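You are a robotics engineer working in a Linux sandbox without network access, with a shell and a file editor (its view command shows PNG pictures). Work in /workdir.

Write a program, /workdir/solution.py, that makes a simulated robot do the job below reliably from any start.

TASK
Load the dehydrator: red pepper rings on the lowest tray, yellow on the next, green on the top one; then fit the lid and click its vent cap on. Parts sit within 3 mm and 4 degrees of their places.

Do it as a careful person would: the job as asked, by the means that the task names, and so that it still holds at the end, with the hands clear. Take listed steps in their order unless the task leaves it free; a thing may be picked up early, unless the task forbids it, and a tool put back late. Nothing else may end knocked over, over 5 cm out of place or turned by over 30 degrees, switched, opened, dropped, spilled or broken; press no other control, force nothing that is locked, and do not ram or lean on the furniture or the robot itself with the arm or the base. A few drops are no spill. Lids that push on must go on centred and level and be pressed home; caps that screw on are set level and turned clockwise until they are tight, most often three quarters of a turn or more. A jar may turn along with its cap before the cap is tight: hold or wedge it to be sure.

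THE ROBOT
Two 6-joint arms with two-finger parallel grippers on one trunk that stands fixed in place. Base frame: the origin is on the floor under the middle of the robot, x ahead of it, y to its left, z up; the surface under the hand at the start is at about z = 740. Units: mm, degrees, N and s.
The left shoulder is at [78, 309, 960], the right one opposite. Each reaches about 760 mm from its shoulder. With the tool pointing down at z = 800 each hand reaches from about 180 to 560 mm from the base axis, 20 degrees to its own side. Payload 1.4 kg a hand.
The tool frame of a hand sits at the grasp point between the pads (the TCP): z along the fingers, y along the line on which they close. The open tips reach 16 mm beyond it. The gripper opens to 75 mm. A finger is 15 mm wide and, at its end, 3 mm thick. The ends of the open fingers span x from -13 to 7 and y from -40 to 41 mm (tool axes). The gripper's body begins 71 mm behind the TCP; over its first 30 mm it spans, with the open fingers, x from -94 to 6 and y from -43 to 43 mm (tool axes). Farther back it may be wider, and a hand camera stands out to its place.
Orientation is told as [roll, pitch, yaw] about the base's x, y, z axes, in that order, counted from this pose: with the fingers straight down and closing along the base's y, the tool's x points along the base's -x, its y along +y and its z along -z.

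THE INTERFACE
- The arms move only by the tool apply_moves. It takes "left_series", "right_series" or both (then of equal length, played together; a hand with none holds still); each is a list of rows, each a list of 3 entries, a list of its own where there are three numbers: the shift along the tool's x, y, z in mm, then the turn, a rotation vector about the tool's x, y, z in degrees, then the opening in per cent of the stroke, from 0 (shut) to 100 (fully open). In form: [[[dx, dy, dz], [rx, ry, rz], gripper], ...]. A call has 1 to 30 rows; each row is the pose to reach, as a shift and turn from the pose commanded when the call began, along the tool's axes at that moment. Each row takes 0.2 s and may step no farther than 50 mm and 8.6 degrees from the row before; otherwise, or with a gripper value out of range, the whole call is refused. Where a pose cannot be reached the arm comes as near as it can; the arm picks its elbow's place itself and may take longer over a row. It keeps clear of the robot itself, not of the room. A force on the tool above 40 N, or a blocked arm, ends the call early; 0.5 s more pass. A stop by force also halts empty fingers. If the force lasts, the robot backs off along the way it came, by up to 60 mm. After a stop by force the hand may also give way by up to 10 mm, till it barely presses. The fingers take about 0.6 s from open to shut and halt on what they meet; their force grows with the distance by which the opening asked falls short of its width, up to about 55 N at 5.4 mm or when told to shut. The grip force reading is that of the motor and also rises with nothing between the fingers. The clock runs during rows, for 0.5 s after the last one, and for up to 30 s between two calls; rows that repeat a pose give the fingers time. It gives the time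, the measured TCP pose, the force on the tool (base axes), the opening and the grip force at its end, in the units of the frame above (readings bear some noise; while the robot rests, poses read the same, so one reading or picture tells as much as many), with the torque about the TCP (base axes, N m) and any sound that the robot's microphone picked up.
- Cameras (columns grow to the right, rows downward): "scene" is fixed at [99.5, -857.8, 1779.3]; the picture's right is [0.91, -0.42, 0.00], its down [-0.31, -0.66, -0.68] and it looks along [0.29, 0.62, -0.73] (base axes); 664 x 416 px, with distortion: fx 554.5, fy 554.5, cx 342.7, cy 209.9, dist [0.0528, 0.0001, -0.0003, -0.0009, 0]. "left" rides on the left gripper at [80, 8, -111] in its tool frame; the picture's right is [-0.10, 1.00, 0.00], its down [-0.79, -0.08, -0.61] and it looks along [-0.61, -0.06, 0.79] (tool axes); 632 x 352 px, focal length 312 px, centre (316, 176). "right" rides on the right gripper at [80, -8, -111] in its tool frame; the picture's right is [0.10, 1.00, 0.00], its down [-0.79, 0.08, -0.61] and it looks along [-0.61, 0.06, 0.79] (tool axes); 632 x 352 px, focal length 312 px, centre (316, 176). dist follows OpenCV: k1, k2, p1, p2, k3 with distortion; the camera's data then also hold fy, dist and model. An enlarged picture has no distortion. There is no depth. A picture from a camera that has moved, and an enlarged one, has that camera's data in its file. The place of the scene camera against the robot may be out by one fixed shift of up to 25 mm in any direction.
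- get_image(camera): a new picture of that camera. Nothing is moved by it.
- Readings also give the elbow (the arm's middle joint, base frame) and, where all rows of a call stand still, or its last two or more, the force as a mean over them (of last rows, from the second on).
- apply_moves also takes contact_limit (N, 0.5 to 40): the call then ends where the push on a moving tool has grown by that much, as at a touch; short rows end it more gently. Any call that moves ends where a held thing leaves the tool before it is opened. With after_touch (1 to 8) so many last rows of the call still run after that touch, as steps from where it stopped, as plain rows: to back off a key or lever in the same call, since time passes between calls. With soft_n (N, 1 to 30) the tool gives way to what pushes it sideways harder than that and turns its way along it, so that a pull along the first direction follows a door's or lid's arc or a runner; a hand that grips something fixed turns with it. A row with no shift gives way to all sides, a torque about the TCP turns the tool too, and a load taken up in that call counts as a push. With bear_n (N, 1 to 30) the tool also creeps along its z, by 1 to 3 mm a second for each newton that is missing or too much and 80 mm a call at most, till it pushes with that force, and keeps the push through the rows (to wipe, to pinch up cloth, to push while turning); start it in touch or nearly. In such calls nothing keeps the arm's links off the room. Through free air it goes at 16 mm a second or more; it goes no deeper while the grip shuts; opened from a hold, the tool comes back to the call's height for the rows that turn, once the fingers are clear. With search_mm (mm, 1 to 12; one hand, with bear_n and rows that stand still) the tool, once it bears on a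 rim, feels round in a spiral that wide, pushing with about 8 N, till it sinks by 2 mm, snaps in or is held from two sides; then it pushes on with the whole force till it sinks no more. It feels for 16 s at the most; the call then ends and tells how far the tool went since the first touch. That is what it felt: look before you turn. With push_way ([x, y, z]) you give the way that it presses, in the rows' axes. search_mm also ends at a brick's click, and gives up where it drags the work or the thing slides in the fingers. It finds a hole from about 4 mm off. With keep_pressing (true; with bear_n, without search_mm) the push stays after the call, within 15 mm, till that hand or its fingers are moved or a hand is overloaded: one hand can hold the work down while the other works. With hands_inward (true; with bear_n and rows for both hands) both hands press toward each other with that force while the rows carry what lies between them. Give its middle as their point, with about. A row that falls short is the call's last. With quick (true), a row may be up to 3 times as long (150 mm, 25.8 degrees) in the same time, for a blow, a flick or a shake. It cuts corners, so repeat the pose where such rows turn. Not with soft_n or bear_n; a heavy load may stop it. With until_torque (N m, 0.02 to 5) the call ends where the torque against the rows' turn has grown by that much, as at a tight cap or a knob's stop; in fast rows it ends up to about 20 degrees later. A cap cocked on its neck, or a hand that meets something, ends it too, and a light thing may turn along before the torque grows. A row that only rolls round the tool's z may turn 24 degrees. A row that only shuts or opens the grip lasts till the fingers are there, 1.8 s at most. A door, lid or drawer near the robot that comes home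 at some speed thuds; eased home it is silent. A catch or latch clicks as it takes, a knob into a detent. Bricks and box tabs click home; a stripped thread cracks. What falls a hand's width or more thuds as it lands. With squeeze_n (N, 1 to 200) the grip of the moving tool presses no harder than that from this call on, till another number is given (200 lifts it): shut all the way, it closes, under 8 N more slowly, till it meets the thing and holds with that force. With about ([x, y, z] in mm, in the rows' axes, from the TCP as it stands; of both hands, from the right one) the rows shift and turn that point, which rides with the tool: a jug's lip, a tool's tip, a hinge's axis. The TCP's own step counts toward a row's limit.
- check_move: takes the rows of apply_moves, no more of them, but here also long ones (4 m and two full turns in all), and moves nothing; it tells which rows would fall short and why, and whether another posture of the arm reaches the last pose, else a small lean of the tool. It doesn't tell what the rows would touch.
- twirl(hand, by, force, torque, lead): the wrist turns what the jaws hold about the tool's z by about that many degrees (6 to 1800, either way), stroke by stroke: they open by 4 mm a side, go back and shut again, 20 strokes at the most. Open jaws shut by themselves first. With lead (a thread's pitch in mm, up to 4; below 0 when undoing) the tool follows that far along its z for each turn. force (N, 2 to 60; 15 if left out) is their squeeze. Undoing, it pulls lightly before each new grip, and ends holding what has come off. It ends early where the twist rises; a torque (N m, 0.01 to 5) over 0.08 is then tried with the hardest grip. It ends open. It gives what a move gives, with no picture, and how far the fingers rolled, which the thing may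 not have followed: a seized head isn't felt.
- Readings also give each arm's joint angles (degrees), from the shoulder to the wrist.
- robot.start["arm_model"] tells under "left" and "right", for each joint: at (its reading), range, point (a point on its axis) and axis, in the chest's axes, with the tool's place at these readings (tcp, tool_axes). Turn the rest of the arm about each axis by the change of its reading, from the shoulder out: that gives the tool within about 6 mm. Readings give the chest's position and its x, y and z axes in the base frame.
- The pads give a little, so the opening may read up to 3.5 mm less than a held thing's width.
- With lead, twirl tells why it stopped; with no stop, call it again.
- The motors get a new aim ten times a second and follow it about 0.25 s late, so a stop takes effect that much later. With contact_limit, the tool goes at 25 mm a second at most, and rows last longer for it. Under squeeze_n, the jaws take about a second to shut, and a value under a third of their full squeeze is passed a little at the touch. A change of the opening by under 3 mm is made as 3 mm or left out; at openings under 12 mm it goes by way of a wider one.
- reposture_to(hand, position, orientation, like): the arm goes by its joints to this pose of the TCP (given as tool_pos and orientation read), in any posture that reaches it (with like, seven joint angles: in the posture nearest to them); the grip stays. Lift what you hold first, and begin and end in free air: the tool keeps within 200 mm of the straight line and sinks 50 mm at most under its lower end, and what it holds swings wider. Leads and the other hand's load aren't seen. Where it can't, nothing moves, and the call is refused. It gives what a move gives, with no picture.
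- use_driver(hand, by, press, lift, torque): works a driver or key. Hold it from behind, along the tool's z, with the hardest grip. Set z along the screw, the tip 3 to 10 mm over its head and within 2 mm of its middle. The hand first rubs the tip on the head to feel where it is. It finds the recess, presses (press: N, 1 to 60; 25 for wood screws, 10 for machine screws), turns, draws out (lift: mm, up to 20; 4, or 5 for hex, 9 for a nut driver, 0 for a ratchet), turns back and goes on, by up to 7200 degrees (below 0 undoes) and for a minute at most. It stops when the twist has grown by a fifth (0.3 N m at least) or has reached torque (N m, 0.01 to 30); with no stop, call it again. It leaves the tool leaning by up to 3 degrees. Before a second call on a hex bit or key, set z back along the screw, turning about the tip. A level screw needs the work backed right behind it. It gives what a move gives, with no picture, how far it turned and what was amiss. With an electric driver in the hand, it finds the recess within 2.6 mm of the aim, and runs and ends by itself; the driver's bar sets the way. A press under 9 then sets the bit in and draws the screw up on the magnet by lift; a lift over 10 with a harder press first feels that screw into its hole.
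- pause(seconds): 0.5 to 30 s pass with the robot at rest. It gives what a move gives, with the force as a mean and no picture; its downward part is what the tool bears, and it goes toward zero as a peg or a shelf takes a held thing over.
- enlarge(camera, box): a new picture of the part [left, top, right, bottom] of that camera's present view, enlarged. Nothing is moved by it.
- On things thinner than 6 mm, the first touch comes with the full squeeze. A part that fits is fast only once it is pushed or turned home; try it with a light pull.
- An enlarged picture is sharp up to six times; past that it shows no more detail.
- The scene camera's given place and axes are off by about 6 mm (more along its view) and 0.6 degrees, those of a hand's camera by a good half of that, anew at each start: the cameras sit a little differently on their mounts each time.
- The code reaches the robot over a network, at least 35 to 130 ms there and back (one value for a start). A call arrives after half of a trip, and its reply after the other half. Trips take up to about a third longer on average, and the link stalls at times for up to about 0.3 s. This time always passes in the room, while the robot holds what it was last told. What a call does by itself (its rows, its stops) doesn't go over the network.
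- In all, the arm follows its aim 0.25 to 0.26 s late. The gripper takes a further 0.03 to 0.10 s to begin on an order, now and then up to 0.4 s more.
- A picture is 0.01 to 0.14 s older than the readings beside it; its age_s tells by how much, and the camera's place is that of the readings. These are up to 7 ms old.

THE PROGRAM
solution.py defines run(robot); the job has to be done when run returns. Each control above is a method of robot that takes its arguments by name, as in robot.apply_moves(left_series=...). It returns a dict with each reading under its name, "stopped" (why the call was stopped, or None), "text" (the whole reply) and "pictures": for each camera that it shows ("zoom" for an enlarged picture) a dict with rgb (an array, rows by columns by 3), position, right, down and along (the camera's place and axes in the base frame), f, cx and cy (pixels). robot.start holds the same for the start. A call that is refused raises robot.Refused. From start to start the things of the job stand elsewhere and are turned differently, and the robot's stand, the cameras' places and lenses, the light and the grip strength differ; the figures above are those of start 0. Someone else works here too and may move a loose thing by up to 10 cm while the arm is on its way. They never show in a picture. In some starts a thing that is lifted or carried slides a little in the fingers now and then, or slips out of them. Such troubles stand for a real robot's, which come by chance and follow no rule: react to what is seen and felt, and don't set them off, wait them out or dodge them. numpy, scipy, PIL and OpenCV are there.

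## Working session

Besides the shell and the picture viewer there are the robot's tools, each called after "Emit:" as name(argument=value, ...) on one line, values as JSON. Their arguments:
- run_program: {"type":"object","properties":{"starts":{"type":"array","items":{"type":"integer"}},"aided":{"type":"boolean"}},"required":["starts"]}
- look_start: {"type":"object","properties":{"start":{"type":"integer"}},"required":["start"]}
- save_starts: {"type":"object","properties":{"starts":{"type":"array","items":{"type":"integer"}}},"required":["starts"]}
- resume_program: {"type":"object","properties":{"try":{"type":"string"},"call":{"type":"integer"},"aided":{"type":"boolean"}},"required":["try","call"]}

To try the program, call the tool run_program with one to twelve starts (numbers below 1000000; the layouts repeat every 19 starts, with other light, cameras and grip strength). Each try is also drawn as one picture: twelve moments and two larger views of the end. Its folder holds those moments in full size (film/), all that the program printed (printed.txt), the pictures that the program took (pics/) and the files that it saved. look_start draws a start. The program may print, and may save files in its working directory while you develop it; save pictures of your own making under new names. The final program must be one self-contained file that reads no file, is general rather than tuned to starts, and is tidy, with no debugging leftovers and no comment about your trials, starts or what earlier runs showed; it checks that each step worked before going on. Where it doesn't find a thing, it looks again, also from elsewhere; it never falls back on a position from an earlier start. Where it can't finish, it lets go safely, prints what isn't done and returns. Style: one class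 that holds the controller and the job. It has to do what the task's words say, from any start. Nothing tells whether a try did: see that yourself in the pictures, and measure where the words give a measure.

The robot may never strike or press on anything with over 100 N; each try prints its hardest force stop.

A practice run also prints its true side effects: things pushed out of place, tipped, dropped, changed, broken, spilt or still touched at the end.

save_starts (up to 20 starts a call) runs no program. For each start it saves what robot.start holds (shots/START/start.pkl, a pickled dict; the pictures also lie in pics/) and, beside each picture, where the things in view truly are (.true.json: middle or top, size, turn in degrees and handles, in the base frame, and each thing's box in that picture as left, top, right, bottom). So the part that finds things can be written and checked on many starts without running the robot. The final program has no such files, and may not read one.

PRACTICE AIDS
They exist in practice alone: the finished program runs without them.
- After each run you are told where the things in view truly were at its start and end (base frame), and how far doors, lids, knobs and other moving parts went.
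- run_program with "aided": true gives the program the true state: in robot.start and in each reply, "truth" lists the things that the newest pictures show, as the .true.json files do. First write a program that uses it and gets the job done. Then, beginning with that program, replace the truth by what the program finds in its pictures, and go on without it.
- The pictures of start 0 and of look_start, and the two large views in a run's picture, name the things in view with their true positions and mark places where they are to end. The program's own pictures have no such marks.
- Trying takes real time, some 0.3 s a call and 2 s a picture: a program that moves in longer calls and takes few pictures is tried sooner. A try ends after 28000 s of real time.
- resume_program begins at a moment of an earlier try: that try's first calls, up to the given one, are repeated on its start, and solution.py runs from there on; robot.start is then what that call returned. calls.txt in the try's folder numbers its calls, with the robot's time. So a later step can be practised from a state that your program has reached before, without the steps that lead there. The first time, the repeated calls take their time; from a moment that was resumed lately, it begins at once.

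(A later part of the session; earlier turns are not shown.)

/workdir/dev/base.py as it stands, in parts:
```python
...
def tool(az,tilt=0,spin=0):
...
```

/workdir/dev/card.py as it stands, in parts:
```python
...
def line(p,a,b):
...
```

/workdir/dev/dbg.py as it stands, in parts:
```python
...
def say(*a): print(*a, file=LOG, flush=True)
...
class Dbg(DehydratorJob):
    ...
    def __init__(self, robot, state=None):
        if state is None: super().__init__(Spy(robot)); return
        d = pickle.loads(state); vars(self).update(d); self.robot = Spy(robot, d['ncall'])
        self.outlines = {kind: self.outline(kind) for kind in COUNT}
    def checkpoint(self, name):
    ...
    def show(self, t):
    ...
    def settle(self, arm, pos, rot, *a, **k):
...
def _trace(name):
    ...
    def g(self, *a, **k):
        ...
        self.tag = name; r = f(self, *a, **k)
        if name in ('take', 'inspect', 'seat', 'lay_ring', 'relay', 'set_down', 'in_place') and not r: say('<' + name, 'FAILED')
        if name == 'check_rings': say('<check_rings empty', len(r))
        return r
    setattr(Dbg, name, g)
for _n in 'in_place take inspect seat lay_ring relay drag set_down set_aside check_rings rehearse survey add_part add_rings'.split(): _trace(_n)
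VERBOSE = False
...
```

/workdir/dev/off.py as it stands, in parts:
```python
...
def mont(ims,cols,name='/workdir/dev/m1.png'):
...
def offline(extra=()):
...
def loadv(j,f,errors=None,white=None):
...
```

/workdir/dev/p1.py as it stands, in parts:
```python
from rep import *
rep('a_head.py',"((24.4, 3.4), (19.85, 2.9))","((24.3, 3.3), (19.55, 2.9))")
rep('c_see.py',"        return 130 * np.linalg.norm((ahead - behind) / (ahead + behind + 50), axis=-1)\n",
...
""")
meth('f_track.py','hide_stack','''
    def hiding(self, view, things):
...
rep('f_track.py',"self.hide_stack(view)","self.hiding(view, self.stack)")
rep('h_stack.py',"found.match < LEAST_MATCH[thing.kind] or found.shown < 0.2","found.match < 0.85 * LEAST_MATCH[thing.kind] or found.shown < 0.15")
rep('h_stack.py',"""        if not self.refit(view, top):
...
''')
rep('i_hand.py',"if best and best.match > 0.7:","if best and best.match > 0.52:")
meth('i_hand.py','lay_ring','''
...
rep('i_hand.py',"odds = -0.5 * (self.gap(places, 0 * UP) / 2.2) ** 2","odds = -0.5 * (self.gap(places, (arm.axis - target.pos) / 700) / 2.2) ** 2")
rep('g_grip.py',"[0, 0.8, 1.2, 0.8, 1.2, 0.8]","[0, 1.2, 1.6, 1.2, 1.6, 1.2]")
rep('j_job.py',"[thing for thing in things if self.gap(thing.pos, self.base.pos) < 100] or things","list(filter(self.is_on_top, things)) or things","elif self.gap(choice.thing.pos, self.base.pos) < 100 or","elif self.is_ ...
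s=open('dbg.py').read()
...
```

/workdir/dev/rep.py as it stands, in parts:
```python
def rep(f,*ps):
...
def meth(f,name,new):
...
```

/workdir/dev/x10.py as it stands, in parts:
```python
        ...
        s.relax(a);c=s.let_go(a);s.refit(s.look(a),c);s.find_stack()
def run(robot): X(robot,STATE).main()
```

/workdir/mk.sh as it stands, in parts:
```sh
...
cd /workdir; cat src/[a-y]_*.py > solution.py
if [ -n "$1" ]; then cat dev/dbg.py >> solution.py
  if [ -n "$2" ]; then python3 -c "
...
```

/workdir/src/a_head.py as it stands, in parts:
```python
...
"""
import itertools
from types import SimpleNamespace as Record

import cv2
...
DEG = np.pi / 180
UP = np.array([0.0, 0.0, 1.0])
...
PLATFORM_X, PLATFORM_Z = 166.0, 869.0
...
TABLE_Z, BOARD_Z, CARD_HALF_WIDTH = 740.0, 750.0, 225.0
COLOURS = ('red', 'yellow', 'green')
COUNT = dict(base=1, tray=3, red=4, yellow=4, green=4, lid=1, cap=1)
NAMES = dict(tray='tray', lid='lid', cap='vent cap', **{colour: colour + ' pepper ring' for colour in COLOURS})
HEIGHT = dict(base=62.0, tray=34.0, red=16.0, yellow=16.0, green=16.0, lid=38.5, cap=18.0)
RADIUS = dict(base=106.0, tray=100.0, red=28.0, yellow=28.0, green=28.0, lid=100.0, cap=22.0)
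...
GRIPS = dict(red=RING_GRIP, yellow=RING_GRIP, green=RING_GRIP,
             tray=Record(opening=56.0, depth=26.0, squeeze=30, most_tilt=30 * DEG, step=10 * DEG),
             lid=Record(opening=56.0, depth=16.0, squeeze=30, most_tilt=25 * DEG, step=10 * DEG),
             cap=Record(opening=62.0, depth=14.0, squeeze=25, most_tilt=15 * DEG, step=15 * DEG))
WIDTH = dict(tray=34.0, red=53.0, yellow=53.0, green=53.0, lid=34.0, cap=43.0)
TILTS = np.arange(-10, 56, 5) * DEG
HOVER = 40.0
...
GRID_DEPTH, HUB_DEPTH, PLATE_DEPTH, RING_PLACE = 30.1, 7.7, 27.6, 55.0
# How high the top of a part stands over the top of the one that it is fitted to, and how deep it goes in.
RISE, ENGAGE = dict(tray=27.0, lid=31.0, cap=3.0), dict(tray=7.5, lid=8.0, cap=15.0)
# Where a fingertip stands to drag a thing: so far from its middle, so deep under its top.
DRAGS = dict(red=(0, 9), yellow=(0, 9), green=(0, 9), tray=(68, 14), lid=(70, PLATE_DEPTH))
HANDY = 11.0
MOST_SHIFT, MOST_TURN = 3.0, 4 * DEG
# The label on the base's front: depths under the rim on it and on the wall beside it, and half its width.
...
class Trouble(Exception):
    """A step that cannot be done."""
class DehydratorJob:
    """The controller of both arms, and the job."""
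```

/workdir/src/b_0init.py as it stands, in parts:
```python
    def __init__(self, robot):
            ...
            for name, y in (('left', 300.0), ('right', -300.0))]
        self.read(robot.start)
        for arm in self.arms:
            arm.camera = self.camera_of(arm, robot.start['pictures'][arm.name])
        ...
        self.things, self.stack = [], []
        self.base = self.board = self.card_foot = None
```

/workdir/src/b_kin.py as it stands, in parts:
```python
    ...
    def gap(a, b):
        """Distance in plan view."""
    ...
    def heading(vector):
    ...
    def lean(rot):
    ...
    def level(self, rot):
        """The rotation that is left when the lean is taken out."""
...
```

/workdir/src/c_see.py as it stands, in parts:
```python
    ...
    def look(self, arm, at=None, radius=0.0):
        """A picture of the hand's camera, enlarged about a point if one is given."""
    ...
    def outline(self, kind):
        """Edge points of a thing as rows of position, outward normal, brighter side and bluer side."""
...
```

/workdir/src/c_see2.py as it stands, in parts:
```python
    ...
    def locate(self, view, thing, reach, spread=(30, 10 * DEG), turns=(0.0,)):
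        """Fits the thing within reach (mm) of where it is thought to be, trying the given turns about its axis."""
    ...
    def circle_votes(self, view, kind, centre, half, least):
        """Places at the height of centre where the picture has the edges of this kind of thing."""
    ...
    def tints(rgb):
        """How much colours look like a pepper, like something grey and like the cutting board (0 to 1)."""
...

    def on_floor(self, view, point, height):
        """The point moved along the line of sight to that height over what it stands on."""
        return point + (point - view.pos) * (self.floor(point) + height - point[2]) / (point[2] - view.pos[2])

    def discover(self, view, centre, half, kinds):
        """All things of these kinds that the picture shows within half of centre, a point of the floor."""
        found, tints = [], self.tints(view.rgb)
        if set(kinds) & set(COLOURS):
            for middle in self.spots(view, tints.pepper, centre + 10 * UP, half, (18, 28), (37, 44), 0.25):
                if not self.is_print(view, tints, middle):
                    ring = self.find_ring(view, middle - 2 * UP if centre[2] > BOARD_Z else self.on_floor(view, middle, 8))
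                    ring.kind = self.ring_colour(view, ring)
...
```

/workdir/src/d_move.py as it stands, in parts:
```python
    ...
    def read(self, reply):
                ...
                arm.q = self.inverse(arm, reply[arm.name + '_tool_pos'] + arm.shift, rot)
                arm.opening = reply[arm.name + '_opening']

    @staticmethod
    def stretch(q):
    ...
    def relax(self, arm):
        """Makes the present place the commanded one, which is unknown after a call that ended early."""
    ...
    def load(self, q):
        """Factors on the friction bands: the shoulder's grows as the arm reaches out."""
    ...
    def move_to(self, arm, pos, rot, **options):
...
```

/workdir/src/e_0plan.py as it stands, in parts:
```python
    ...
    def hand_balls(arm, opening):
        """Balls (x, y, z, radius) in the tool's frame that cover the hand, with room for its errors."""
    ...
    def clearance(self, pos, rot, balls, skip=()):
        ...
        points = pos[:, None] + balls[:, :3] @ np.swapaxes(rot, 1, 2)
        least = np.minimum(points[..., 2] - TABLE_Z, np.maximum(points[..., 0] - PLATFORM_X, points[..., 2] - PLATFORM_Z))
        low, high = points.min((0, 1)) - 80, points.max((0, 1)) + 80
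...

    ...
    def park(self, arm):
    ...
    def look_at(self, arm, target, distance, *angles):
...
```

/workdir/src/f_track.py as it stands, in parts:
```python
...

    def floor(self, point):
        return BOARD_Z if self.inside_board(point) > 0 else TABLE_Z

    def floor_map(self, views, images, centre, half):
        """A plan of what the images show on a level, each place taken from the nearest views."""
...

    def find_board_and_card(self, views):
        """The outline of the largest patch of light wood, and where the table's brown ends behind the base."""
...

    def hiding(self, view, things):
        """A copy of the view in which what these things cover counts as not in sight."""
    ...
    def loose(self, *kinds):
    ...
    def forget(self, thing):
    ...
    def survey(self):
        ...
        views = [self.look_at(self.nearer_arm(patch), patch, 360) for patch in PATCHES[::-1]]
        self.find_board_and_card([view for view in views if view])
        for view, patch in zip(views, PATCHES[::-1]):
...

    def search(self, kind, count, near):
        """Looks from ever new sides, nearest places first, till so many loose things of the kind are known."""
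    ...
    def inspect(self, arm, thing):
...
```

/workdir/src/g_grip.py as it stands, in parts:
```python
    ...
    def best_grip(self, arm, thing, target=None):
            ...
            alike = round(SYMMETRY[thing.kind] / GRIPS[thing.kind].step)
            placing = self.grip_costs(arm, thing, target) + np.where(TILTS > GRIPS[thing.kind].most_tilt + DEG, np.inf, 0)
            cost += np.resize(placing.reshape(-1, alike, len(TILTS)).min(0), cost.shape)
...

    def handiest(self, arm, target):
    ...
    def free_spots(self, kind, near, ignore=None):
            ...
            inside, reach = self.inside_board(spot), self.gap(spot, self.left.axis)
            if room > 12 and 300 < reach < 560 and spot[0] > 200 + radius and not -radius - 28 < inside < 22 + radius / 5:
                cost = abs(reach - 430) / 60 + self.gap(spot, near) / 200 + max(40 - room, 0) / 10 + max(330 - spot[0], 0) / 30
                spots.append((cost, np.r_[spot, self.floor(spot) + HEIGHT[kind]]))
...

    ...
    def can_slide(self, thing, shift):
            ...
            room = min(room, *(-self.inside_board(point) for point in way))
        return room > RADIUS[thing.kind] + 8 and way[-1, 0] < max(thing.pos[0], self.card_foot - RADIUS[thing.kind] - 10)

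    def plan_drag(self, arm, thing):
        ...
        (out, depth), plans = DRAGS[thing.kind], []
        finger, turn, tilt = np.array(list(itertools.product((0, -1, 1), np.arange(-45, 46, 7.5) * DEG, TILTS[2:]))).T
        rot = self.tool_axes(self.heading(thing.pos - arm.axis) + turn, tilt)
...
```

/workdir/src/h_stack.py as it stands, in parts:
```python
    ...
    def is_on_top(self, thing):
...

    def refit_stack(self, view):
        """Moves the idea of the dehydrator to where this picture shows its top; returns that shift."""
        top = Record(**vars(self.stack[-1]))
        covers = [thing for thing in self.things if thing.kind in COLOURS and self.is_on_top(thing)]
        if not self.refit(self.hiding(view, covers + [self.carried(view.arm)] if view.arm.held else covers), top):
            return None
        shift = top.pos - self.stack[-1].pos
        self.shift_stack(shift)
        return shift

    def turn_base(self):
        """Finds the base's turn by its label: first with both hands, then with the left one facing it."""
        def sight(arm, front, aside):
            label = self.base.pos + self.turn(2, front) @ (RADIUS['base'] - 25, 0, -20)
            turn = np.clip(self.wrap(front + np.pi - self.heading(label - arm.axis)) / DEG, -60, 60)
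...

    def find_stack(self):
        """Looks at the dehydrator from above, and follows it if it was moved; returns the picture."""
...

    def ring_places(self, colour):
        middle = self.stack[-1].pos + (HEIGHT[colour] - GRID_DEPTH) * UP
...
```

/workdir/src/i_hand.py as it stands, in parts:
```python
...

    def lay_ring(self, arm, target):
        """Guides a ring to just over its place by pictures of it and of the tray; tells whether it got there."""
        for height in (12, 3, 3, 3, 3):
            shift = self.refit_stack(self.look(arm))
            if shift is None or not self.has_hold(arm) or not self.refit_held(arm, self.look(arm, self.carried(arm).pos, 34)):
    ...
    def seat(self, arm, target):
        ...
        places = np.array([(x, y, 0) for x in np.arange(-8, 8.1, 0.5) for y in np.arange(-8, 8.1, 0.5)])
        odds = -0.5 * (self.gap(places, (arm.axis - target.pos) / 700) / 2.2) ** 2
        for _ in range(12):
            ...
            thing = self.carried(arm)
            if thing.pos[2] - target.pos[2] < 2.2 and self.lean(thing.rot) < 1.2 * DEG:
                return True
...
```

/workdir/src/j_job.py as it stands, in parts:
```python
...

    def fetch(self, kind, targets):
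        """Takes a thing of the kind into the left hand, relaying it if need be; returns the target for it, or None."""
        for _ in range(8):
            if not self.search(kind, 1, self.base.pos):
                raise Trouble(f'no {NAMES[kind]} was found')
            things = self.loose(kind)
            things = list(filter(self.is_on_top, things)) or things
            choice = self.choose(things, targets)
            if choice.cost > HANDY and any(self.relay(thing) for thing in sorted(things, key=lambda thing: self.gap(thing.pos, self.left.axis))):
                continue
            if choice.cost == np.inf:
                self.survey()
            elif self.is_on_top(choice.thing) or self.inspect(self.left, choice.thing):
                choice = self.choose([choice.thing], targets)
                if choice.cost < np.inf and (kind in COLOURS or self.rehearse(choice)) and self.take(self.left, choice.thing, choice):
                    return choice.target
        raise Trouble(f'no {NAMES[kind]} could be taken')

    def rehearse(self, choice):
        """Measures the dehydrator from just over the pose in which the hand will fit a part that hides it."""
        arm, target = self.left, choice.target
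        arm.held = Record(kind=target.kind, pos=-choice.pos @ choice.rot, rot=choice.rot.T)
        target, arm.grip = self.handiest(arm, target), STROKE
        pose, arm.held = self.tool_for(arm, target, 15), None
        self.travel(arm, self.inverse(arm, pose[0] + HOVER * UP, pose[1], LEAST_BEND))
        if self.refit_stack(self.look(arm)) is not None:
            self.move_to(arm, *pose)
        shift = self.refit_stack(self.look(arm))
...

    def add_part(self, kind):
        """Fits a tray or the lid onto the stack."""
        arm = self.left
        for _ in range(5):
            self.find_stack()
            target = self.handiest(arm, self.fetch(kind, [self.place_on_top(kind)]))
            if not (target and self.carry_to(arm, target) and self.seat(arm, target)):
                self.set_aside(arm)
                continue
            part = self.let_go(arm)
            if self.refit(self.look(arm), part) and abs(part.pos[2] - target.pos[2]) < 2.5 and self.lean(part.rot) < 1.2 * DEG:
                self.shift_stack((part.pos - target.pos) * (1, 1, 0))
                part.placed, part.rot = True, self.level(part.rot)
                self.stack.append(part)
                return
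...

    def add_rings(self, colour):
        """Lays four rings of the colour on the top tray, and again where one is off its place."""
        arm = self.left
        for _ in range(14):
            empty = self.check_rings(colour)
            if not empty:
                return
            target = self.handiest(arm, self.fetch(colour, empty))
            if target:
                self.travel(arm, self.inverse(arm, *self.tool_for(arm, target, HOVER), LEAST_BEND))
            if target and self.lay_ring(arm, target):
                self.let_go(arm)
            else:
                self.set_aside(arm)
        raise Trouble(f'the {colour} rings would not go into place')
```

Emit:
resume_program(try="021_start4", call=922, aided=true)

```text
start 4: the program ran to its end; ended at 1585 s after 79 calls; force stops 0; side effects: none; picture: runs/024_start4/film.png
truly, at the start (base frame, mm): dehydrator base middle [454.0, 262.0, 771.0], turned -95.0 degrees; drying tray middle [275.0, 519.0, 757.0], turned 5.0 degrees; red pepper ring middle [355.0, -89.0, 758.0], turned -171.0 degrees; red pepper ring middle [230.0, -15.0, 758.0], turned 24.0 degrees; red pepper ring middle [561.0, 88.0, 748.0], turned -54.0 degrees; red pepper ring middle [228.0, 71.0, 758.0], turned 54.0 degrees; drying tray middle [396.0, 772.0, 757.0], turned 94.0 degrees; yellow pepper ring middle [316.0, 71.0, 758.0], turned 83.0 degrees; yellow pepper ring middle [272.0, -189.0, 758.0], turned -46.0 degrees; yellow pepper ring middle [273.0, -94.0, 758.0], turned 81.0 degrees; yellow pepper ring middle [428.0, -129.0, 758.0], turned -77.0 degrees; drying tray middle [499.0, 500.0, 757.0], turned -1.0 degrees; green pepper ring middle [442.0, -19.0, 758.0], turned -151.0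 degrees; green pepper ring middle [322.0, -290.0, 748.0], turned -13.0 degrees; green pepper ring middle [402.0, 73.0, 758.0], turned 79.0 degrees; green pepper ring middle [318.0, -12.0, 758.0], turned 66.0 degrees
truly, at the end (base frame, mm): dehydrator base middle [454.0, 262.0, 771.0], turned -95.0 degrees; drying tray middle [453.0, 263.0, 812.0], turned -54.0 degrees; red pepper ring middle [488.0, 222.0, 807.0], turned -4.0 degrees; red pepper ring middle [417.0, 304.0, 807.0], turned 86.0 degrees; red pepper ring middle [495.0, 298.0, 807.0], turned -4.0 degrees; red pepper ring middle [411.0, 227.0, 807.0], turned 86.0 degrees; drying tray middle [452.0, 263.0, 866.0], turned 38.0 degrees; yellow pepper ring middle [414.0, 304.0, 834.0], turned 85.0 degrees; yellow pepper ring middle [486.0, 222.0, 834.0], turned -4.0 degrees; yellow pepper ring middle [408.0, 227.0, 834.0], turned 175.0 degrees; yellow pepper ring middle [492.0, 298.0, 834.0], turned -4.0 degrees; drying tray middle [451.0, 263.0, 839.0], turned -24.0 degrees; green pepper ring middle [487.0, 224.0, 861.0], turned 176.0 degrees; green pepper ring middle [493.0, 300.0, 861.0], turned 86.0 degrees; green pepper ring middle [415.0, 304.0, 861.0], turned 87.0 degrees; green pepper ring middle [411.0, 226.0, 861.0], turned 87.0 degrees
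```

```bash
cd /workdir && cut -c1-330 runs/024_start4/log.txt | head -90
```

```text
   refit v1 lid [455.6 263.1 913.6] yaw 44.8 lean 0.7 d [ 0.7 -1.  -1.1] m 0.79 s 0.80  
>inspect 924 left cap [273.6 248.7 760.3] yaw 16.0 lean 1.3
>rehearse 926 cost 1.0 tilt 0
   refit v3 lid [455.1 262.8 912.5] yaw 44.8 lean 0.3 d [-0.5 -0.3 -1.1] m 0.92 s 0.73  | true [449.   263.   914.25] 149.0 0
   refit v4 lid [455.4 262.6 912.7] yaw 44.8 lean 0.3 d [ 0.3 -0.2  0.2] m 0.83 s 0.74  
>take 931 left cap [277.1 246.7 757. ] yaw 18.4 lean 0.8 cost 1.0 tilt 0
   refit v5 cap [276.3 244.5 757.2] yaw 18.0 lean 2.3 d [-0.8 -2.3  0.2] m 0.93 s 1.00  | true [268. 247. 758.] -162.0 0
   refit v6 cap [276.3 244.5 757.2] yaw 18.0 lean 2.3 d [-0.9 -1.8  0. ] m 0.30 s 1.00 FAIL | true [206. 192. 758.] -163.0 0
<take FAILED
>inspect 936 left cap [276.3 244.5 757.2] yaw 18.0 lean 2.3
<inspect FAILED
>inspect 940 left cap [213.  190.4 758.2] yaw 17.0 lean 1.1
>rehearse 942 cost 5.8 tilt 10
   refit v10 lid [453.4 261.4 913.5] yaw 44.8 lean 0.3 d [-2.  -1.2  0.8] m 0.84 s 0.75  
   refit v11 lid [454.  263.4 913. ] yaw 44.8 lean 0.1 d [ 0.6  2.  -0.5] m 0.90 s 0.73  
>take 947 left cap [211.8 190.2 755.9] yaw 17.7 lean 1.2 cost 5.8 tilt 10
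   refit v12 cap [213.4 188.8 757.5] yaw 17.2 lean 1.6 d [ 1.6 -1.5  1.5] m 0.83 s 1.00  | true [206. 192. 758.] -163.0 0
   refit v13 cap [213.7 189.5 758.3] yaw 16.5 lean 1.2 d [0.3 0.7 0.8] m 0.63 s 0.63  | true [206. 192. 758.] -163.0 0
   settle 4 moves [ 8.  -2.4  1.7] [-0.3 -0.4 -0.1]
   grip 958 0 -> 41.6 26.1
   refit v14 cap [217.4 184.2 797.8] yaw 19.5 lean 0.9 d [ 4.1 -5.4 -1.2] m 0.79 s 0.89  | true [209. 186. 798.] -161.0 1
   refit v15 cap [458.  261.2 947.7] yaw -94.7 lean 0.1 d [-0.  -0.4 -0.9] m 0.86 s 0.89  
   refit v16 lid [456.8 261.9 913.2] yaw 44.8 lean 0.5 d [ 2.9 -1.5  0.1] m 0.88 s 0.32  
   refit v17 cap [458.  261.5 948.4] yaw -94.7 lean 0.1 d [0.  0.2 0.7] m 0.89 s 0.89  
   refit v18 lid [456.4 261.4 912.7] yaw 44.8 lean 0.6 d [-0.5 -0.5 -0.5] m 0.97 s 0.29  
   refit v19 cap [456.9 262.3 944.3] yaw -94.0 lean 0.4 d [-0.  -0.  -0.1] m 0.91 s 0.89  
   refit v20 lid [457.3 261.6 913.6] yaw 44.8 lean 1.2 d [0.9 0.3 0.9] m 0.93 s 0.28  
   refit v21 cap [456.7 261.3 933. ] yaw -94.2 lean 0.2 d [ 0. -0. -0.] m 0.93 s 0.89  
   settle 3 moves [-0.3  0.1  0.7] [-0.   0.2 -1.1]
   refit v22 lid [456.8 262.8 912.7] yaw 44.8 lean 0.5 d [-0.5  1.2 -0.9] m 0.88 s 0.28  
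   refit v23 cap [457.1 261.8 936.4] yaw -95.6 lean 0.3 d [-0.   0.   0.1] m 0.92 s 0.89  
   settle 3 moves [-0.2 -0.2  2.3] [ 0.3  0.2 -0.8]
CHECKPOINT caphover call 979 time 1553.8
target cap [456.8 262.8 915.7] yaw -94.5 lean 0.0
down12 980 F [0.8, -0.5, -0.7] T [-0.01, -0.05, -0.06] tool [458.6 256.2 933.9] open 41.6 time_s: 1556.1 []
   refit v24 cap [457.3 262.5 927.9] yaw -94.4 lean 0.3 d [ 0.  -0.  -0.1] m 0.94 s 0.89  
down8 982 F [2.9, -1.1, 0.9] T [0.0, 0.01, -0.02] tool [458.8 256.4 930.1] open 41.6 time_s: 1558.6 []
   refit v25 cap [457.5 262.7 924.1] yaw -94.6 lean 0.0 d [-0.  0.  0.] m 0.93 s 0.89  
down4 984 F [0.6, 0.0, 0.1] T [-0.02, -0.05, -0.01] tool [458.6 256.4 927.6] open 41.6 time_s: 1561.1 []
   refit v26 cap [457.3 262.7 921.6] yaw -94.5 lean 0.2 d [-0.  0.  0.] m 0.91 s 0.89  
down0 986 F [3.5, -0.4, 5.6] T [-0.08, 0.06, 0.04] tool [459.1 257.4 926.8] open 41.6 time_s: 1563.5 []
   refit v27 cap [457.8 263.7 920.9] yaw -94.5 lean 0.6 d [ 0. -0. -0.] m 0.94 s 0.89  
bear8 988 F [4.8, -3.0, 9.0] T [-0.03, 0.06, -0.01] tool [459.4 257.5 926.2] open 41.6 time_s: 1566.2 []
time_s: 1566.2
left_tool_pos: [452.7, 259.3, 923.4]
left_orientation: [-1.3, 11.1, -81.4]
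left_wrist_force: [4.8, -3.0, 9.0]
left_mean force: [3.8, -2.24, 7.15]
left_ft_torque: [-0.03, 0.06, -0.01]
left_opening: 41.6
left_grip_force: 26.3
left_joint angles: [15.7, 37.1, 0.0, 70.9, 77.8, 99.6, -65.1]
left_elbow: [233.1, 251.2, 1170.1]
right_tool_pos: [322.0, -445.4, 962.0]
right_orientation: [1.2, -1.5, -27.3]
right_wrist_force: [-0.6, 0.7, 0.1]
right_mean force: [0.04, 0.11, 0.03]
right_ft_torque: [-0.01, 0.0, 0.0]
right_opening: 46.1
right_grip_force: 0.0
right_joint angles: [-29.4, 14.3, 0.0, 92.2, 72.0, 88.7, -2.1]
right_elbow: [134.0, -341.9, 1216.0]
left joints allow a turn about the tool's z of: [50.0, -190.0]
chest position: [-0.2, -0.2, 960.2]
chest axes: [[1.0, 0.0, 0.0001], [0.0, 1.0, 0.0001], [-0.0001, -0.0001, 1.0]]
   refit v28 cap [458.2 263.8 920.2] yaw -94.6 lean 1.1 d [-0. -0. -0.] m 0.92 s 0.89  
  !! TEXT 990 apply_moves ['heard: snap']
bear16 990 F [3.2, -4.1, 15.2] T [-0.07, 0.33, 0.04] tool [459.1 257.2 923.8] open 41.6 time_s: 1568.9 []
   refit v29 cap [458.3 263.5 918.4] yaw -94.8 lean 1.2 d [0.2 0.  0.6] m 0.92 s 0.89  
bear24 992 F [0.7, -5.7, 22.6] T [-0.11, 0.45, 0.05] tool [458.8 257.2 921.9] open 41.6 time_s: 1571.6 []
   refit v30 cap [458.4 263.6 917.3] yaw -95.1 lean 1.0 d [ 0.2 -0.   0.7] m 0.96 s 0.89  
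bear30 994 F [-2.2, -6.1, 27.7] T [-0.06, 0.36, 0.06] tool [457.7 258.3 915.5] open 41.9 time_s: 1574.3 []
   refit v31 cap [457.5 264.1 915.2] yaw -95.6 lean 0.5 d [ 0.1 -0.7  4.1] m 0.95 s 0.88  
   grip 997 53.9 -> 54.0 0.2
   refit v32 cap [458.6 263.5 919.2] yaw -96.0 lean 0.7 d [-0.3 -0.5 -0.6] m 0.93 s 1.00  
   refit v33 lid [457.9 263.2 913.5] yaw 44.8 lean 0.3 d [1.1 0.4 0.8] m 0.60 s 0.81  
```

```bash
cd /workdir/dev && cat > q39.py <<'E'
from off import *
g,j=offline();globals().update(g)
for k in (12,13,14):
    v=loadv(j,'/workdir/runs/024_start4/v%03d.pkl'%k);b=j.hand_balls(v.arm,62);P=v.tcp+b[:,:3]@v.tool.T
    d=np.maximum(P[:,0]-166,P[:,2]-869)-b[:,3];o=np.argsort(d)[:4]
    print(k,v.tcp,(v.q/DEG).round(1),'heading',j.heading(-v.tool[:,0])/DEG,v.tool[:,2],'cam',v.pos,[(b[i].round(0).tolist(),P[i].round(0).tolist(),d[i].round(1)) for i in o])
E
python3 q39.py; sed -n '945,960p' ../runs/024_start4/calls.txt | cut -c1-200; python3 sv.py 024 12 13 14 32 raw
```

```text
12 [213.09 194.19 796.78] [ -17.    10.7  130.4 -133.5   -7.9   50.7] heading 32.35655759382518 [-0.14 -0.1  -0.98] cam [158.51 169.84 917.67] [([6.0, 52.0, -56.0, 5.0], [188.0, 241.0, 852.0], np.float64(16.7)), ([6.0, 49.0, -44.0, 4.0], [188.0, 237.0, 841.0], np.float64(17.8)), ([6.0, 45.0, -32.0, 3.0], [188.0, 232.0, 829.0], np.float64(19.0)), ([30.0, 0.0, -110.0, 22.0], [203.0, 190.0, 910.0], np.float64(19.3))]
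13 [213.56 190.64 774.85] [ -18.6   15.1  132.1 -140.6   -7.3   52. ] heading 32.00222189475077 [-0.12 -0.09 -0.99] cam [156.72 165.76 894.58] [([60.0, 0.0, -120.0, 21.0], [178.0, 171.0, 903.0], np.float64(12.6)), ([30.0, 0.0, -110.0, 22.0], [202.0, 185.0, 888.0], np.float64(13.9)), ([6.0, 52.0, -56.0, 5.0], [188.0, 237.0, 830.0], np.float64(16.4)), ([6.0, 49.0, -44.0, 4.0], [188.0, 233.0, 819.0], np.float64(17.7))]
14 [222.86 188.07 803.45] [ -17.5   12.   126.8 -130.8   -8.8   49.8] heading 31.14564270088716 [-0.15 -0.11 -0.98] cam [168.94 166.53 925.17] [([30.0, 0.0, -110.0, 22.0], [214.0, 185.0, 917.0], np.float64(26.2)), ([6.0, 52.0, -56.0, 5.0], [199.0, 236.0, 859.0], np.float64(27.9)), ([6.0, 49.0, -44.0, 4.0], [199.0, 232.0, 847.0], np.float64(28.8)), ([6.0, 45.0, -32.0, 3.0], [199.0, 227.0, 835.0], np.float64(29.8))]
945 1496.2 s apply_moves
946 1496.2 s get_image
947 1499.0 s apply_moves
948 1502.4 s apply_moves
949 1505.8 s apply_moves
950 1505.8 s get_image
951 1508.4 s apply_moves
952 1508.5 s get_image
953 1510.8 s apply_moves
954 1513.2 s apply_moves
955 1515.5 s apply_moves
956 1517.9 s apply_moves
957 1520.2 s apply_moves
958 1522.4 s apply_moves
959 1525.1 s apply_moves
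960 1525.2 s get_image
ok
```

View /workdir/dev/m1.png

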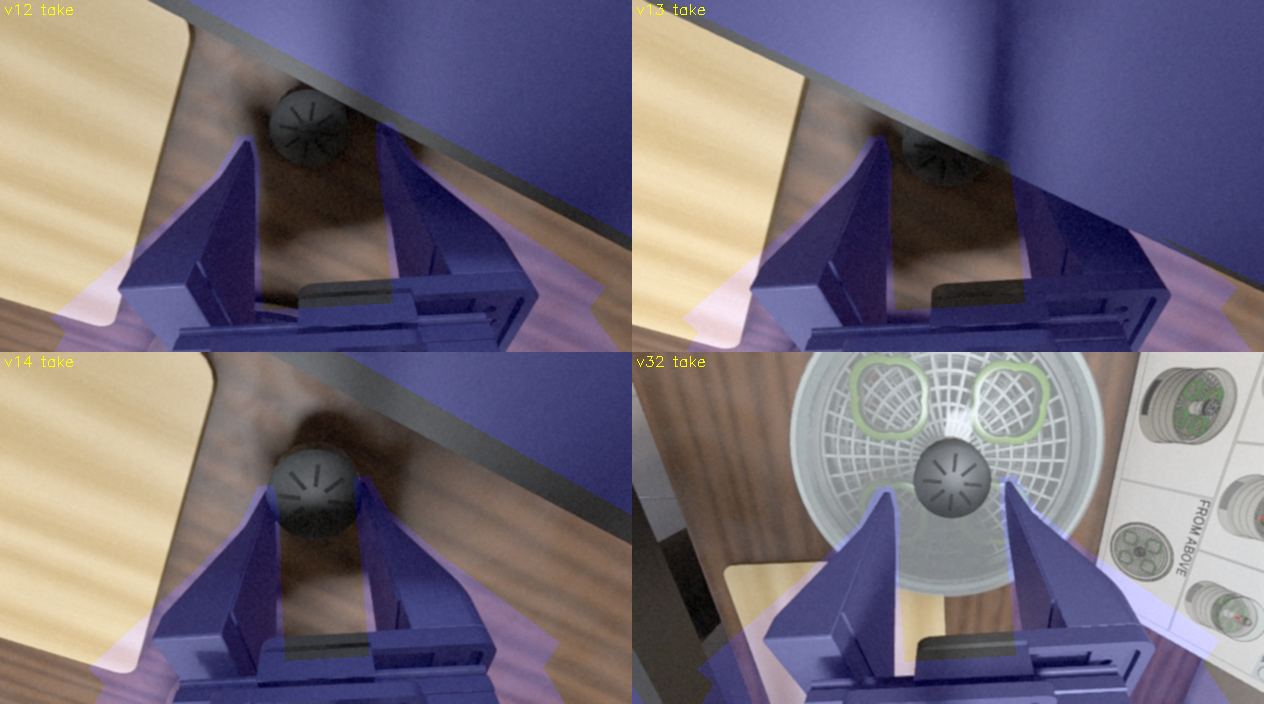

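```bash
cd /workdir/dev && cat > q40.py <<'E'
from off import *
g,j=offline();globals().update(g)
ims=[]
for s in (0,4,6,8):
    run='/workdir/runs/013_start%d'%s;st=pickle.load(open(run+'/ck_prep.pkl','rb'));vars(j).update(st);j.outlines={k:j.outline(k) for k in COUNT}
    fs=[f for f in sorted(glob.glob(run+'/v*.pkl')) if pickle.load(open(f,'rb'))['nsights']];fs=[f for f in fs if len(pickle.load(open(f,'rb'))['stack'])][:12]
    views=[loadv(j,f) for f in fs]
    def wood(v):
        r,gr,b=np.log(v.rgb+6).transpose(2,0,1);return np.clip((r-b-.15)/.2,0,1)
    m,cells=j.floor_map(views,[1-j.tints(v.rgb).grey for v in views],np.array([550,200,TABLE_Z]),800)
    _,p,sz,_=cv2.connectedComponentsWithStats(cv2.morphologyEx((m>.6).astype('u1'),cv2.MORPH_OPEN,np.ones((9,9))))
    pts=cells[p==1+sz[1:,4].argmax(),:2].astype('f4');box=cv2.boxPoints(cv2.minAreaRect(pts));print(s,j.base.pos,j.card_foot,box.round(0).tolist())
    im=np.dstack([(np.clip(m,0,1)*255).astype('u1')]*3);cv2.polylines(im,[((box-(550-800,200-800))/4).astype('i4')],True,(255,0,0))
    cv2.polylines(im,[((j.board-(550-800,200-800))/4).astype('i4')],True,(0,0,255));ims.append(im[:,80:330])
mont(ims,4)
E
python3 q40.py
```

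```text
0 [501.09 174.67 801.97] 734.0855181978418 [[233.0, 326.0], [258.0, -442.0], [944.0, -419.0], [919.0, 349.0]]
4 [460.93 263.04 801.97] 649.9306074340768 [[129.0, 411.0], [164.0, -380.0], [858.0, -350.0], [824.0, 441.0]]
6 [519.77 361.29 801.97] 752.7741154261619 [[262.0, -248.0], [950.0, -248.0], [950.0, 564.0], [262.0, 564.0]]
8 [508.38 286.22 801.95] 745.3783583575184 [[240.0, -338.0], [931.0, -345.0], [944.0, 883.0], [253.0, 890.0]]
```

View /workdir/dev/m1.png

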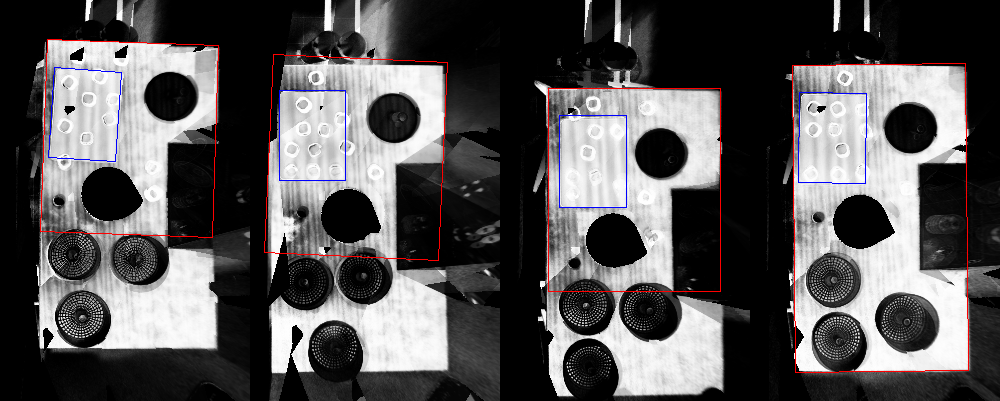

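```bash
cd /workdir && python3 - <<'E'
import sys;sys.path.insert(0,'dev')
from rep import *
rep('a_head.py',"TILTS = np.arange(-10, 56, 5) * DEG","TILTS = np.arange(-30, 56, 5) * DEG","lid=31.0, cap=3.0), dict(tray=7.5, lid=8.0, cap=15.0)","lid=31.0, cap=6.0), dict(tray=7.5, lid=8.0, cap=12.0)",
"HANDY = 11.0","HANDY = 11.0\nPRESS_FORCES = (16, 22, 28)")
rep('b_0init.py',"self.base = self.board = self.card_foot = None","self.base = self.board = self.table = self.card_foot = None\n        self.snapped = False")
rep('e_0plan.py',"np.maximum(points[..., 0] - PLATFORM_X, points[..., 2] - PLATFORM_Z))","np.maximum(points[..., 0] - PLATFORM_X, points[..., 2] - PLATFORM_Z) - 10)")
rep('g_grip.py',"np.where(TILTS > GRIPS","np.where(abs(TILTS) > GRIPS","TILTS[2:]","TILTS[TILTS >= 0]",
"""            if room > 12 and 300 < reach < 560 and spot[0] > 200 + radius and not -radius - 28 < inside < 22 + radius / 5:
""","""            flat = not -radius - 28 < inside < 22 + radius / 5 and self.inside_table(spot) > 40 + radius / 3
            if room > 12 and flat and 300 < reach < 560 and spot[0] > PLATFORM_X + 45 + radius:
""","""        return room > RADIUS[thing.kind] + 8 and way[-1, 0] < max(thing.pos[0], self.card_foot - RADIUS[thing.kind] - 10)
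""","""        before_card = way[-1, 0] < max(thing.pos[0], self.card_foot - RADIUS[thing.kind] - 10)
        return room > RADIUS[thing.kind] + 8 and before_card and self.inside_table(way[-1]) > 50
""")
meth('f_track.py','find_board_and_card','''
    def map_table(self, views):
        """Finds the board, which is the largest patch of light wood, the table's edges and the card's foot."""
        tints = [self.tints(view.rgb) for view in views]
        light, cells = self.floor_map(views, [tint.board * (1 - tint.pepper) for tint in tints], np.array([450, 0, BOARD_Z]), 450)
        _, patches, sizes, _ = cv2.connectedComponentsWithStats(cv2.morphologyEx((light > 0.5).astype('u1'), cv2.MORPH_OPEN, np.ones((5, 5))))
        if len(sizes) > 1 and sizes[1:, 4].max() > 1000:
            self.board = cv2.boxPoints(cv2.minAreaRect(cells[patches == 1 + sizes[1:, 4].argmax(), :2].astype('f4')))
        wood, cells = self.floor_map(views, [1 - tint.grey for tint in tints], np.r_[self.base.pos[:2], TABLE_Z], 700)
        xs, ys, wood = cells[0, :, 0], cells[:, 0, 1], wood > 0.55
        self.table = np.array([line[share > 0.35 * share.max()][[0, -1]] for line, share in ((xs, wood.mean(0)), (ys, wood.mean(1)))]).T
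        covered = (wood[abs(ys - self.base.pos[1]) < 112].mean(0) < 0.4) & (xs > self.base.pos[0] + 150)
        self.card_foot = xs[covered.argmax()] - 5
''')
rep('f_track.py',"self.find_board_and_card(","self.map_table(","""    def floor(self, point):""","""    def inside_table(self, point):
        return min(*(point[:2] - self.table[0]), *(self.table[1] - point[:2]))

    def floor(self, point):""")
meth('c_see2.py','on_floor','''
    def on_floor(self, view, point, height):
        """The point moved along the line of sight to that height over the table or board, unless it is on the stack."""
        if point[2] - height > BOARD_Z + 20:
            return point
        return point + (point - view.pos) * (self.floor(point) + height - point[2]) / (point[2] - view.pos[2])
''')
rep('c_see2.py',"middle - 2 * UP if centre[2] > BOARD_Z else self.on_floor(view, middle, 8))","self.on_floor(view, middle, 8))","centre + 10 * UP, half, (18, 28)","centre + 9 * UP, half, (18, 28)")
rep('d_move.py',"""                arm.opening = reply[arm.name + '_opening']
""","""                arm.opening = reply[arm.name + '_opening']
        self.snapped |= 'snap' in str(reply.get('heard'))
""")
rep('b_0init.py',"        self.read(robot.start)\n","        self.snapped = False\n        self.read(robot.start)\n","None\n        self.snapped = False","None")
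meth('h_stack.py','refit_stack','''
    def refit_stack(self, view):
        """Moves the idea of the dehydrator to where this picture shows its top; returns that shift.

        The lid's edge alone, with its tube hidden by the cap, tells neither its height nor its lean."""
        top = Record(**vars(self.stack[-1]))
        covers = [thing for thing in self.things if self.is_on_top(thing)] + ([self.carried(view.arm)] if view.arm.held else [])
        spread = (0.1, 0.03 * DEG) if top.kind == 'lid' and covers else (4, 4 * DEG)
        if not self.refit(self.hiding(view, covers), top, 6, spread):
            return None
        shift = top.pos - self.stack[-1].pos
        self.shift_stack(shift)
        return shift
''')
meth('h_stack.py','find_stack','''
    def overview(self, distance=250, turn=0):
        return self.look_at(self.left, self.stack[-1].pos - (12, 0, 10), distance, turn, -4)

    def find_stack(self):
        """Looks at the dehydrator from above, and follows it if it was moved; returns the picture."""
        for distance, turn in ((250, 0), (360, 0), (360, 30)):
            top, view = self.stack[-1], self.overview(distance, turn)
            if view and self.refit_stack(view) is not None:
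                return view
            for middle in self.circle_votes(view, top.kind, top.pos, 130, 0.2) if view else ():
                moved = Record(kind=top.kind, pos=middle, rot=top.rot)
                if self.refit(view, moved) and abs(moved.pos[2] - top.pos[2]) < 8:
                    self.shift_stack(moved.pos - top.pos)
                    self.turn_base()
                    return self.find_stack()
        raise Trouble('the dehydrator was not found again')
''')
rep('h_stack.py',"""    def ring_places(self""","""    def check_part(self, kind):
        \"\"\"Looks whether a tray, the lid or the cap has come to lie on the stack, and adds it if it sits in its place.\"\"\"
        place, part = self.place_on_top(kind), next(filter(self.is_on_top, self.loose(kind)), None)
        if part is None and sum(thing.kind == kind for thing in self.things) < COUNT[kind]:
            under = place.pos - HEIGHT[kind] * UP - (PLATE_DEPTH / 3 if kind == 'cap' else -3) * UP
            view = self.overview(320)
            part = next(filter(self.is_on_top, self.discover(view, under, 90, [kind]) if view else []), None)
            if part:
                part.placed, part.range = False, 0.0
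                self.things.append(part)
        if part is None:
            self.find_stack()
            return False
        view = self.overview(290)
        if not (view and self.refit(self.look(self.left, part.pos, 40) if kind == 'cap' else view, part)):
            self.forget(part)
        elif self.is_seated(part, place) and (self.snapped or kind != 'cap'):
            self.shift_stack((part.pos - place.pos) * (1, 1, 0))
            part.pos, part.rot, part.placed = self.place_on_top(kind).pos, self.level(part.rot), True
            self.stack.append(part)
        return part.placed

    def is_seated(self, part, place):
        most_lean = 4 * DEG if part.kind == 'cap' else 1.2 * DEG
        return self.gap(part.pos, place.pos) < 8 and abs(part.pos[2] - place.pos[2]) < 2.6 and self.lean(part.rot) < most_lean

    def ring_places(self""")
meth('i_hand.py','lay_ring','''
    def guide(self, arm, target, height):
        """Brings a ring or the cap to that height over its place by pictures of both; tells whether it got there."""
        weights = (1.5, 1.5, 0.4, 40, 40, 30) if target.kind == 'cap' else (1, 1, 0.5, 8, 8, 55)
        for more in (9, 0, 0, 0, 0):
            shift = self.refit_stack(self.look(arm))
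            if shift is None or not self.refit_held(arm, self.look(arm, self.carried(arm).pos, 34)):
                return False
            target.pos = target.pos + shift
            pose = self.tool_for(arm, target, height + more)
            if self.pose(arm)[0][2] > pose[0][2] + 5:
                self.move_to(arm, *pose)
            elif not self.settle(arm, *pose, weights, arm.held.pos, 3) and not more:
                break
        return self.has_hold(arm)

    def click_on(self, arm, target):
        """Slides the cap over the lid's tube and presses it down, harder each time, till it is heard to snap."""
        for _ in range(4):
            if not self.guide(arm, target, ENGAGE['cap'] + 4):
                return False
            self.move_to(arm, *self.tool_for(arm, target, 5), learning=0)
            if not self.refit_held(arm, self.look(arm, self.carried(arm).pos, 34)):
                return False
            if self.carried(arm).pos[2] - target.pos[2] < ENGAGE['cap'] - 3.5:
                self.move_to(arm, *self.tool_for(arm, target, 0), learning=0)
                for force in PRESS_FORCES:
                    if not self.snapped:
                        self.read(self.robot.apply_moves(**{arm.name + '_series': [[[0, 0, 0], [0, 0, 0], 0]] * 10},
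                                                         bear_n=force, push_way=(-UP @ self.pose(arm)[1]).tolist()))
                self.relax(arm)
            if self.snapped:
                return True
            self.move_to(arm, *self.tool_for(arm, target, ENGAGE['cap'] + 12), learning=0)
        return False
''')
rep('i_hand.py',"odds = -0.5 * (self.gap(places, (arm.axis - target.pos) / 700) / 2.2) ** 2","odds = -0.5 * (places ** 2).sum(1) / 2.2 ** 2",
"if thing.pos[2] - target.pos[2] < 2.2 and self.lean(thing.rot) < 1.2 * DEG:","if self.is_seated(thing, target):")
meth('j_job.py','fetch','''
    def fetch(self, kind, targets):
        """Takes a thing of the kind into the left hand, relaying it if need be, and carries it over a target.

        Returns that target, or None if a step failed; the hand is then empty."""
        arm = self.left
        for _ in range(5):
            if not self.search(kind, 1, self.base.pos):
                return None
            things = list(filter(self.is_on_top, self.loose(kind))) or self.loose(kind)
            choice = self.choose(things, targets)
            if choice.cost < HANDY or not any(map(self.relay, sorted(things, key=lambda thing: self.gap(thing.pos, arm.axis)))):
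                break
        else:
            return None
        on_top = self.is_on_top(choice.thing)
        if not (on_top or self.inspect(arm, choice.thing)):
            return None
        choice = self.choose([choice.thing], targets)
        if choice.cost == np.inf or not (on_top or kind in COLOURS or self.rehearse(choice)) or not self.take(arm, choice.thing, choice):
            return None
        target = self.handiest(arm, choice.target)
        if target and self.carry_to(arm, target):
            return target
        self.set_aside(arm)
        return None
''')
meth('j_job.py','add_part','''
    def add_part(self, kind):
        """Fits a tray, the lid or the cap onto the stack."""
        fit = self.click_on if kind == 'cap' else self.seat
        for _ in range(10):
            if self.check_part(kind):
                return
            target = self.fetch(kind, [self.place_on_top(kind)])
            if target and fit(self.left, target):
                self.let_go(self.left)
            elif target:
                self.set_aside(self.left)
        raise Trouble(f'the {NAMES[kind]} could not be fitted')
''')
meth('j_job.py','add_rings','''
    def add_rings(self, colour):
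        """Lays four rings of the colour on the top tray, and again where one is off its place."""
        for _ in range(20):
            empty = self.check_rings(colour)
            if not empty:
                return
            target = self.fetch(colour, empty)
            if target and self.guide(self.left, target, 3):
                self.let_go(self.left)
            elif target:
                self.set_aside(self.left)
        raise Trouble(f'the {colour} rings could not all be laid')

    def clear_base(self):
        """Moves the small things that the full stack would put out of reach."""
        tall = Record(kind='base', pos=self.base.pos + (3 * RISE['tray'] + 5) * UP, rot=np.eye(3), placed=True)
        for _ in range(8):
            near = [thing for thing in self.loose(*COLOURS, 'cap') if self.gap(thing.pos, tall.pos) < 320]
            self.things.append(tall)
            cut_off = [thing for thing in near if min(self.best_grip(arm, thing).cost for arm in self.arms) > HANDY]
            self.forget(tall)
            if not any(map(self.relay, cut_off)):
                return

    def work(self):
        """Does the steps in their order; where one fails, lets go and tells what is left."""
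        steps = [('find the parts', self.prepare), ('clear the room round the base', self.clear_base)]
        for colour in COLOURS:
            steps += [(f'fit the tray for the {colour} rings', partial(self.add_part, 'tray')),
                      (f'lay the {colour} rings', partial(self.add_rings, colour))]
        steps += [('fit the lid', partial(self.add_part, 'lid')), ('click the vent cap on', partial(self.add_part, 'cap'))]
        try:
            while steps:
                steps[0][1]()
                del steps[0]
        except (Trouble, self.robot.Refused) as trouble:
            print(f'Stopped: {trouble}. Not done: ' + '; '.join(name for name, _ in steps) + '.')
        for arm in self.arms:
            self.withdraw(arm)

    def withdraw(self, arm):
        """Sets down what the hand still holds and takes it out of the way."""
        try:
            if arm.held:
                self.set_aside(arm)
            self.park(arm)
        except (Trouble, self.robot.Refused) as trouble:
            print(f'The {arm.name} hand could not be cleared: {trouble}.')
''')
rep('a_head.py',"import itertools\n","import itertools\nfrom functools import partial\n")
open('/workdir/src/z_run.py','w').write('''
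def run(robot):
    DehydratorJob(robot).work()
''')
s=open('dev/dbg.py').read()
s=s.replace("seat lay_ring relay drag set_down set_aside check_rings rehearse survey add_part add_rings","seat guide click_on relay drag set_down set_aside check_rings check_part rehearse survey add_part add_rings clear_base").replace("'seat', 'lay_ring',","'seat', 'guide', 'click_on', 'rehearse',")
s=s.replace("d = pickle.loads(state); vars(self).update(d);","d = pickle.loads(state); self.snapped = False; self.table = np.array([[170, -340], [860, 870.]]); vars(self).update(d);")
s=s.replace("        if name == 'check_rings': say","        if name in ('add_part', 'add_rings', 'clear_base'): self.checkpoint('%d_%s' % (len(self.stack), name))\n        if name == 'survey': self.checkpoint('survey'); say('table', self.table.ravel(), 'card', self.card_foot, 'board', self.board.round().ravel()); [say('  thing', self.show(t)) for t in self.things]\n        if name == 'check_rings': say")
open('dev/dbg.py','w').write(s)
E
cat > dev/q41.py <<'E'
from off import *
g,j=offline();globals().update(g)
for k in (10,11,16,18,20,22):
    f='/workdir/runs/024_start4/v%03d.pkl'%k;d=pickle.load(open(f,'rb'));h=d['arm'].held;v=loadv(j,f)
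    t=Record(kind='lid',pos=np.array([454,263.4,913]),rot=np.eye(3));w=j.hiding(v,[Record(kind='cap',pos=v.tcp+v.tool@h.pos,rot=v.tool@h.rot)] if h else [])
    print(k,*[(r.pos.round(1),(r.rot[:2,2]/DEG).round(1),round(r.match,2)) for r in (j.locate(w,t,6,s) for s in ((4,4*DEG),(.1,.03*DEG),(4,.03*DEG)))])
for s in (0,4,6,8):
    run='/workdir/runs/013_start%d'%s;st=pickle.load(open(run+'/ck_prep.pkl','rb'));vars(j).update(st);j.outlines={k:j.outline(k) for k in COUNT};c=j.card_foot
    fs=[f for f in sorted(glob.glob(run+'/v*.pkl')) if len(pickle.load(open(f,'rb'))['stack'])][:12]
    j.map_table([loadv(j,f) for f in fs]);print(s,j.table.ravel(),j.card_foot,c)
E
cd dev; python3 q41.py | sed 's/np.float64//g;s/array//g'
```

```text
10 (([453.4, 261.4, 913.6]), ([-0.3, -0.1]), (0.86)) (([453.5, 261.3, 913. ]), ([-0.,  0.]), (0.79)) (([453.5, 261.4, 913.4]), ([-0., -0.]), (0.79))
11 (([454. , 263.5, 913.1]), ([ 0.1, -0. ]), (0.87)) (([453.9, 263.4, 913. ]), ([ 0., -0.]), (0.88)) (([453.9, 263.5, 913.1]), ([ 0., -0.]), (0.89))
16 (([457. , 262. , 913.1]), ([-0.3,  0.2]), (0.9)) (([457.4, 261.9, 913. ]), ([-0.,  0.]), (0.9)) (([457.4, 261.9, 913.1]), ([-0.,  0.]), (0.89))
18 (([456.3, 261.2, 912.7]), ([-0.5, -0.5]), (0.95)) (([457. , 262. , 912.8]), ([-0., -0.]), (0.87)) (([457. , 261.9, 912.7]), ([-0., -0.]), (0.87))
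20 (([457.2, 262.7, 913.6]), ([-0.3, -0.4]), (0.95)) (([457.6, 263.3, 913.1]), ([-0.,  0.]), (0.88)) (([457.6, 263.2, 913.5]), ([-0., -0.]), (0.9))
22 (([456.8, 262.8, 912.7]), ([-0.4, -0.3]), (0.86)) (([457.4, 263.3, 912.8]), ([-0., -0.]), (0.9)) (([457.4, 263.3, 912.6]), ([-0., -0.]), (0.9))
0 [ 233.09 -433.33  933.09  790.67] 732.0855181978418 734.0855181978418
4 [ 144.93 -340.96  844.93  883.04] 647.9306074340768 649.9306074340768
6 [ 259.77 -246.71  951.77  973.29] 754.7741154261619 752.7741154261619
8 [ 244.38 -337.78  932.38  882.22] 743.3783583575184 745.3783583575184
```

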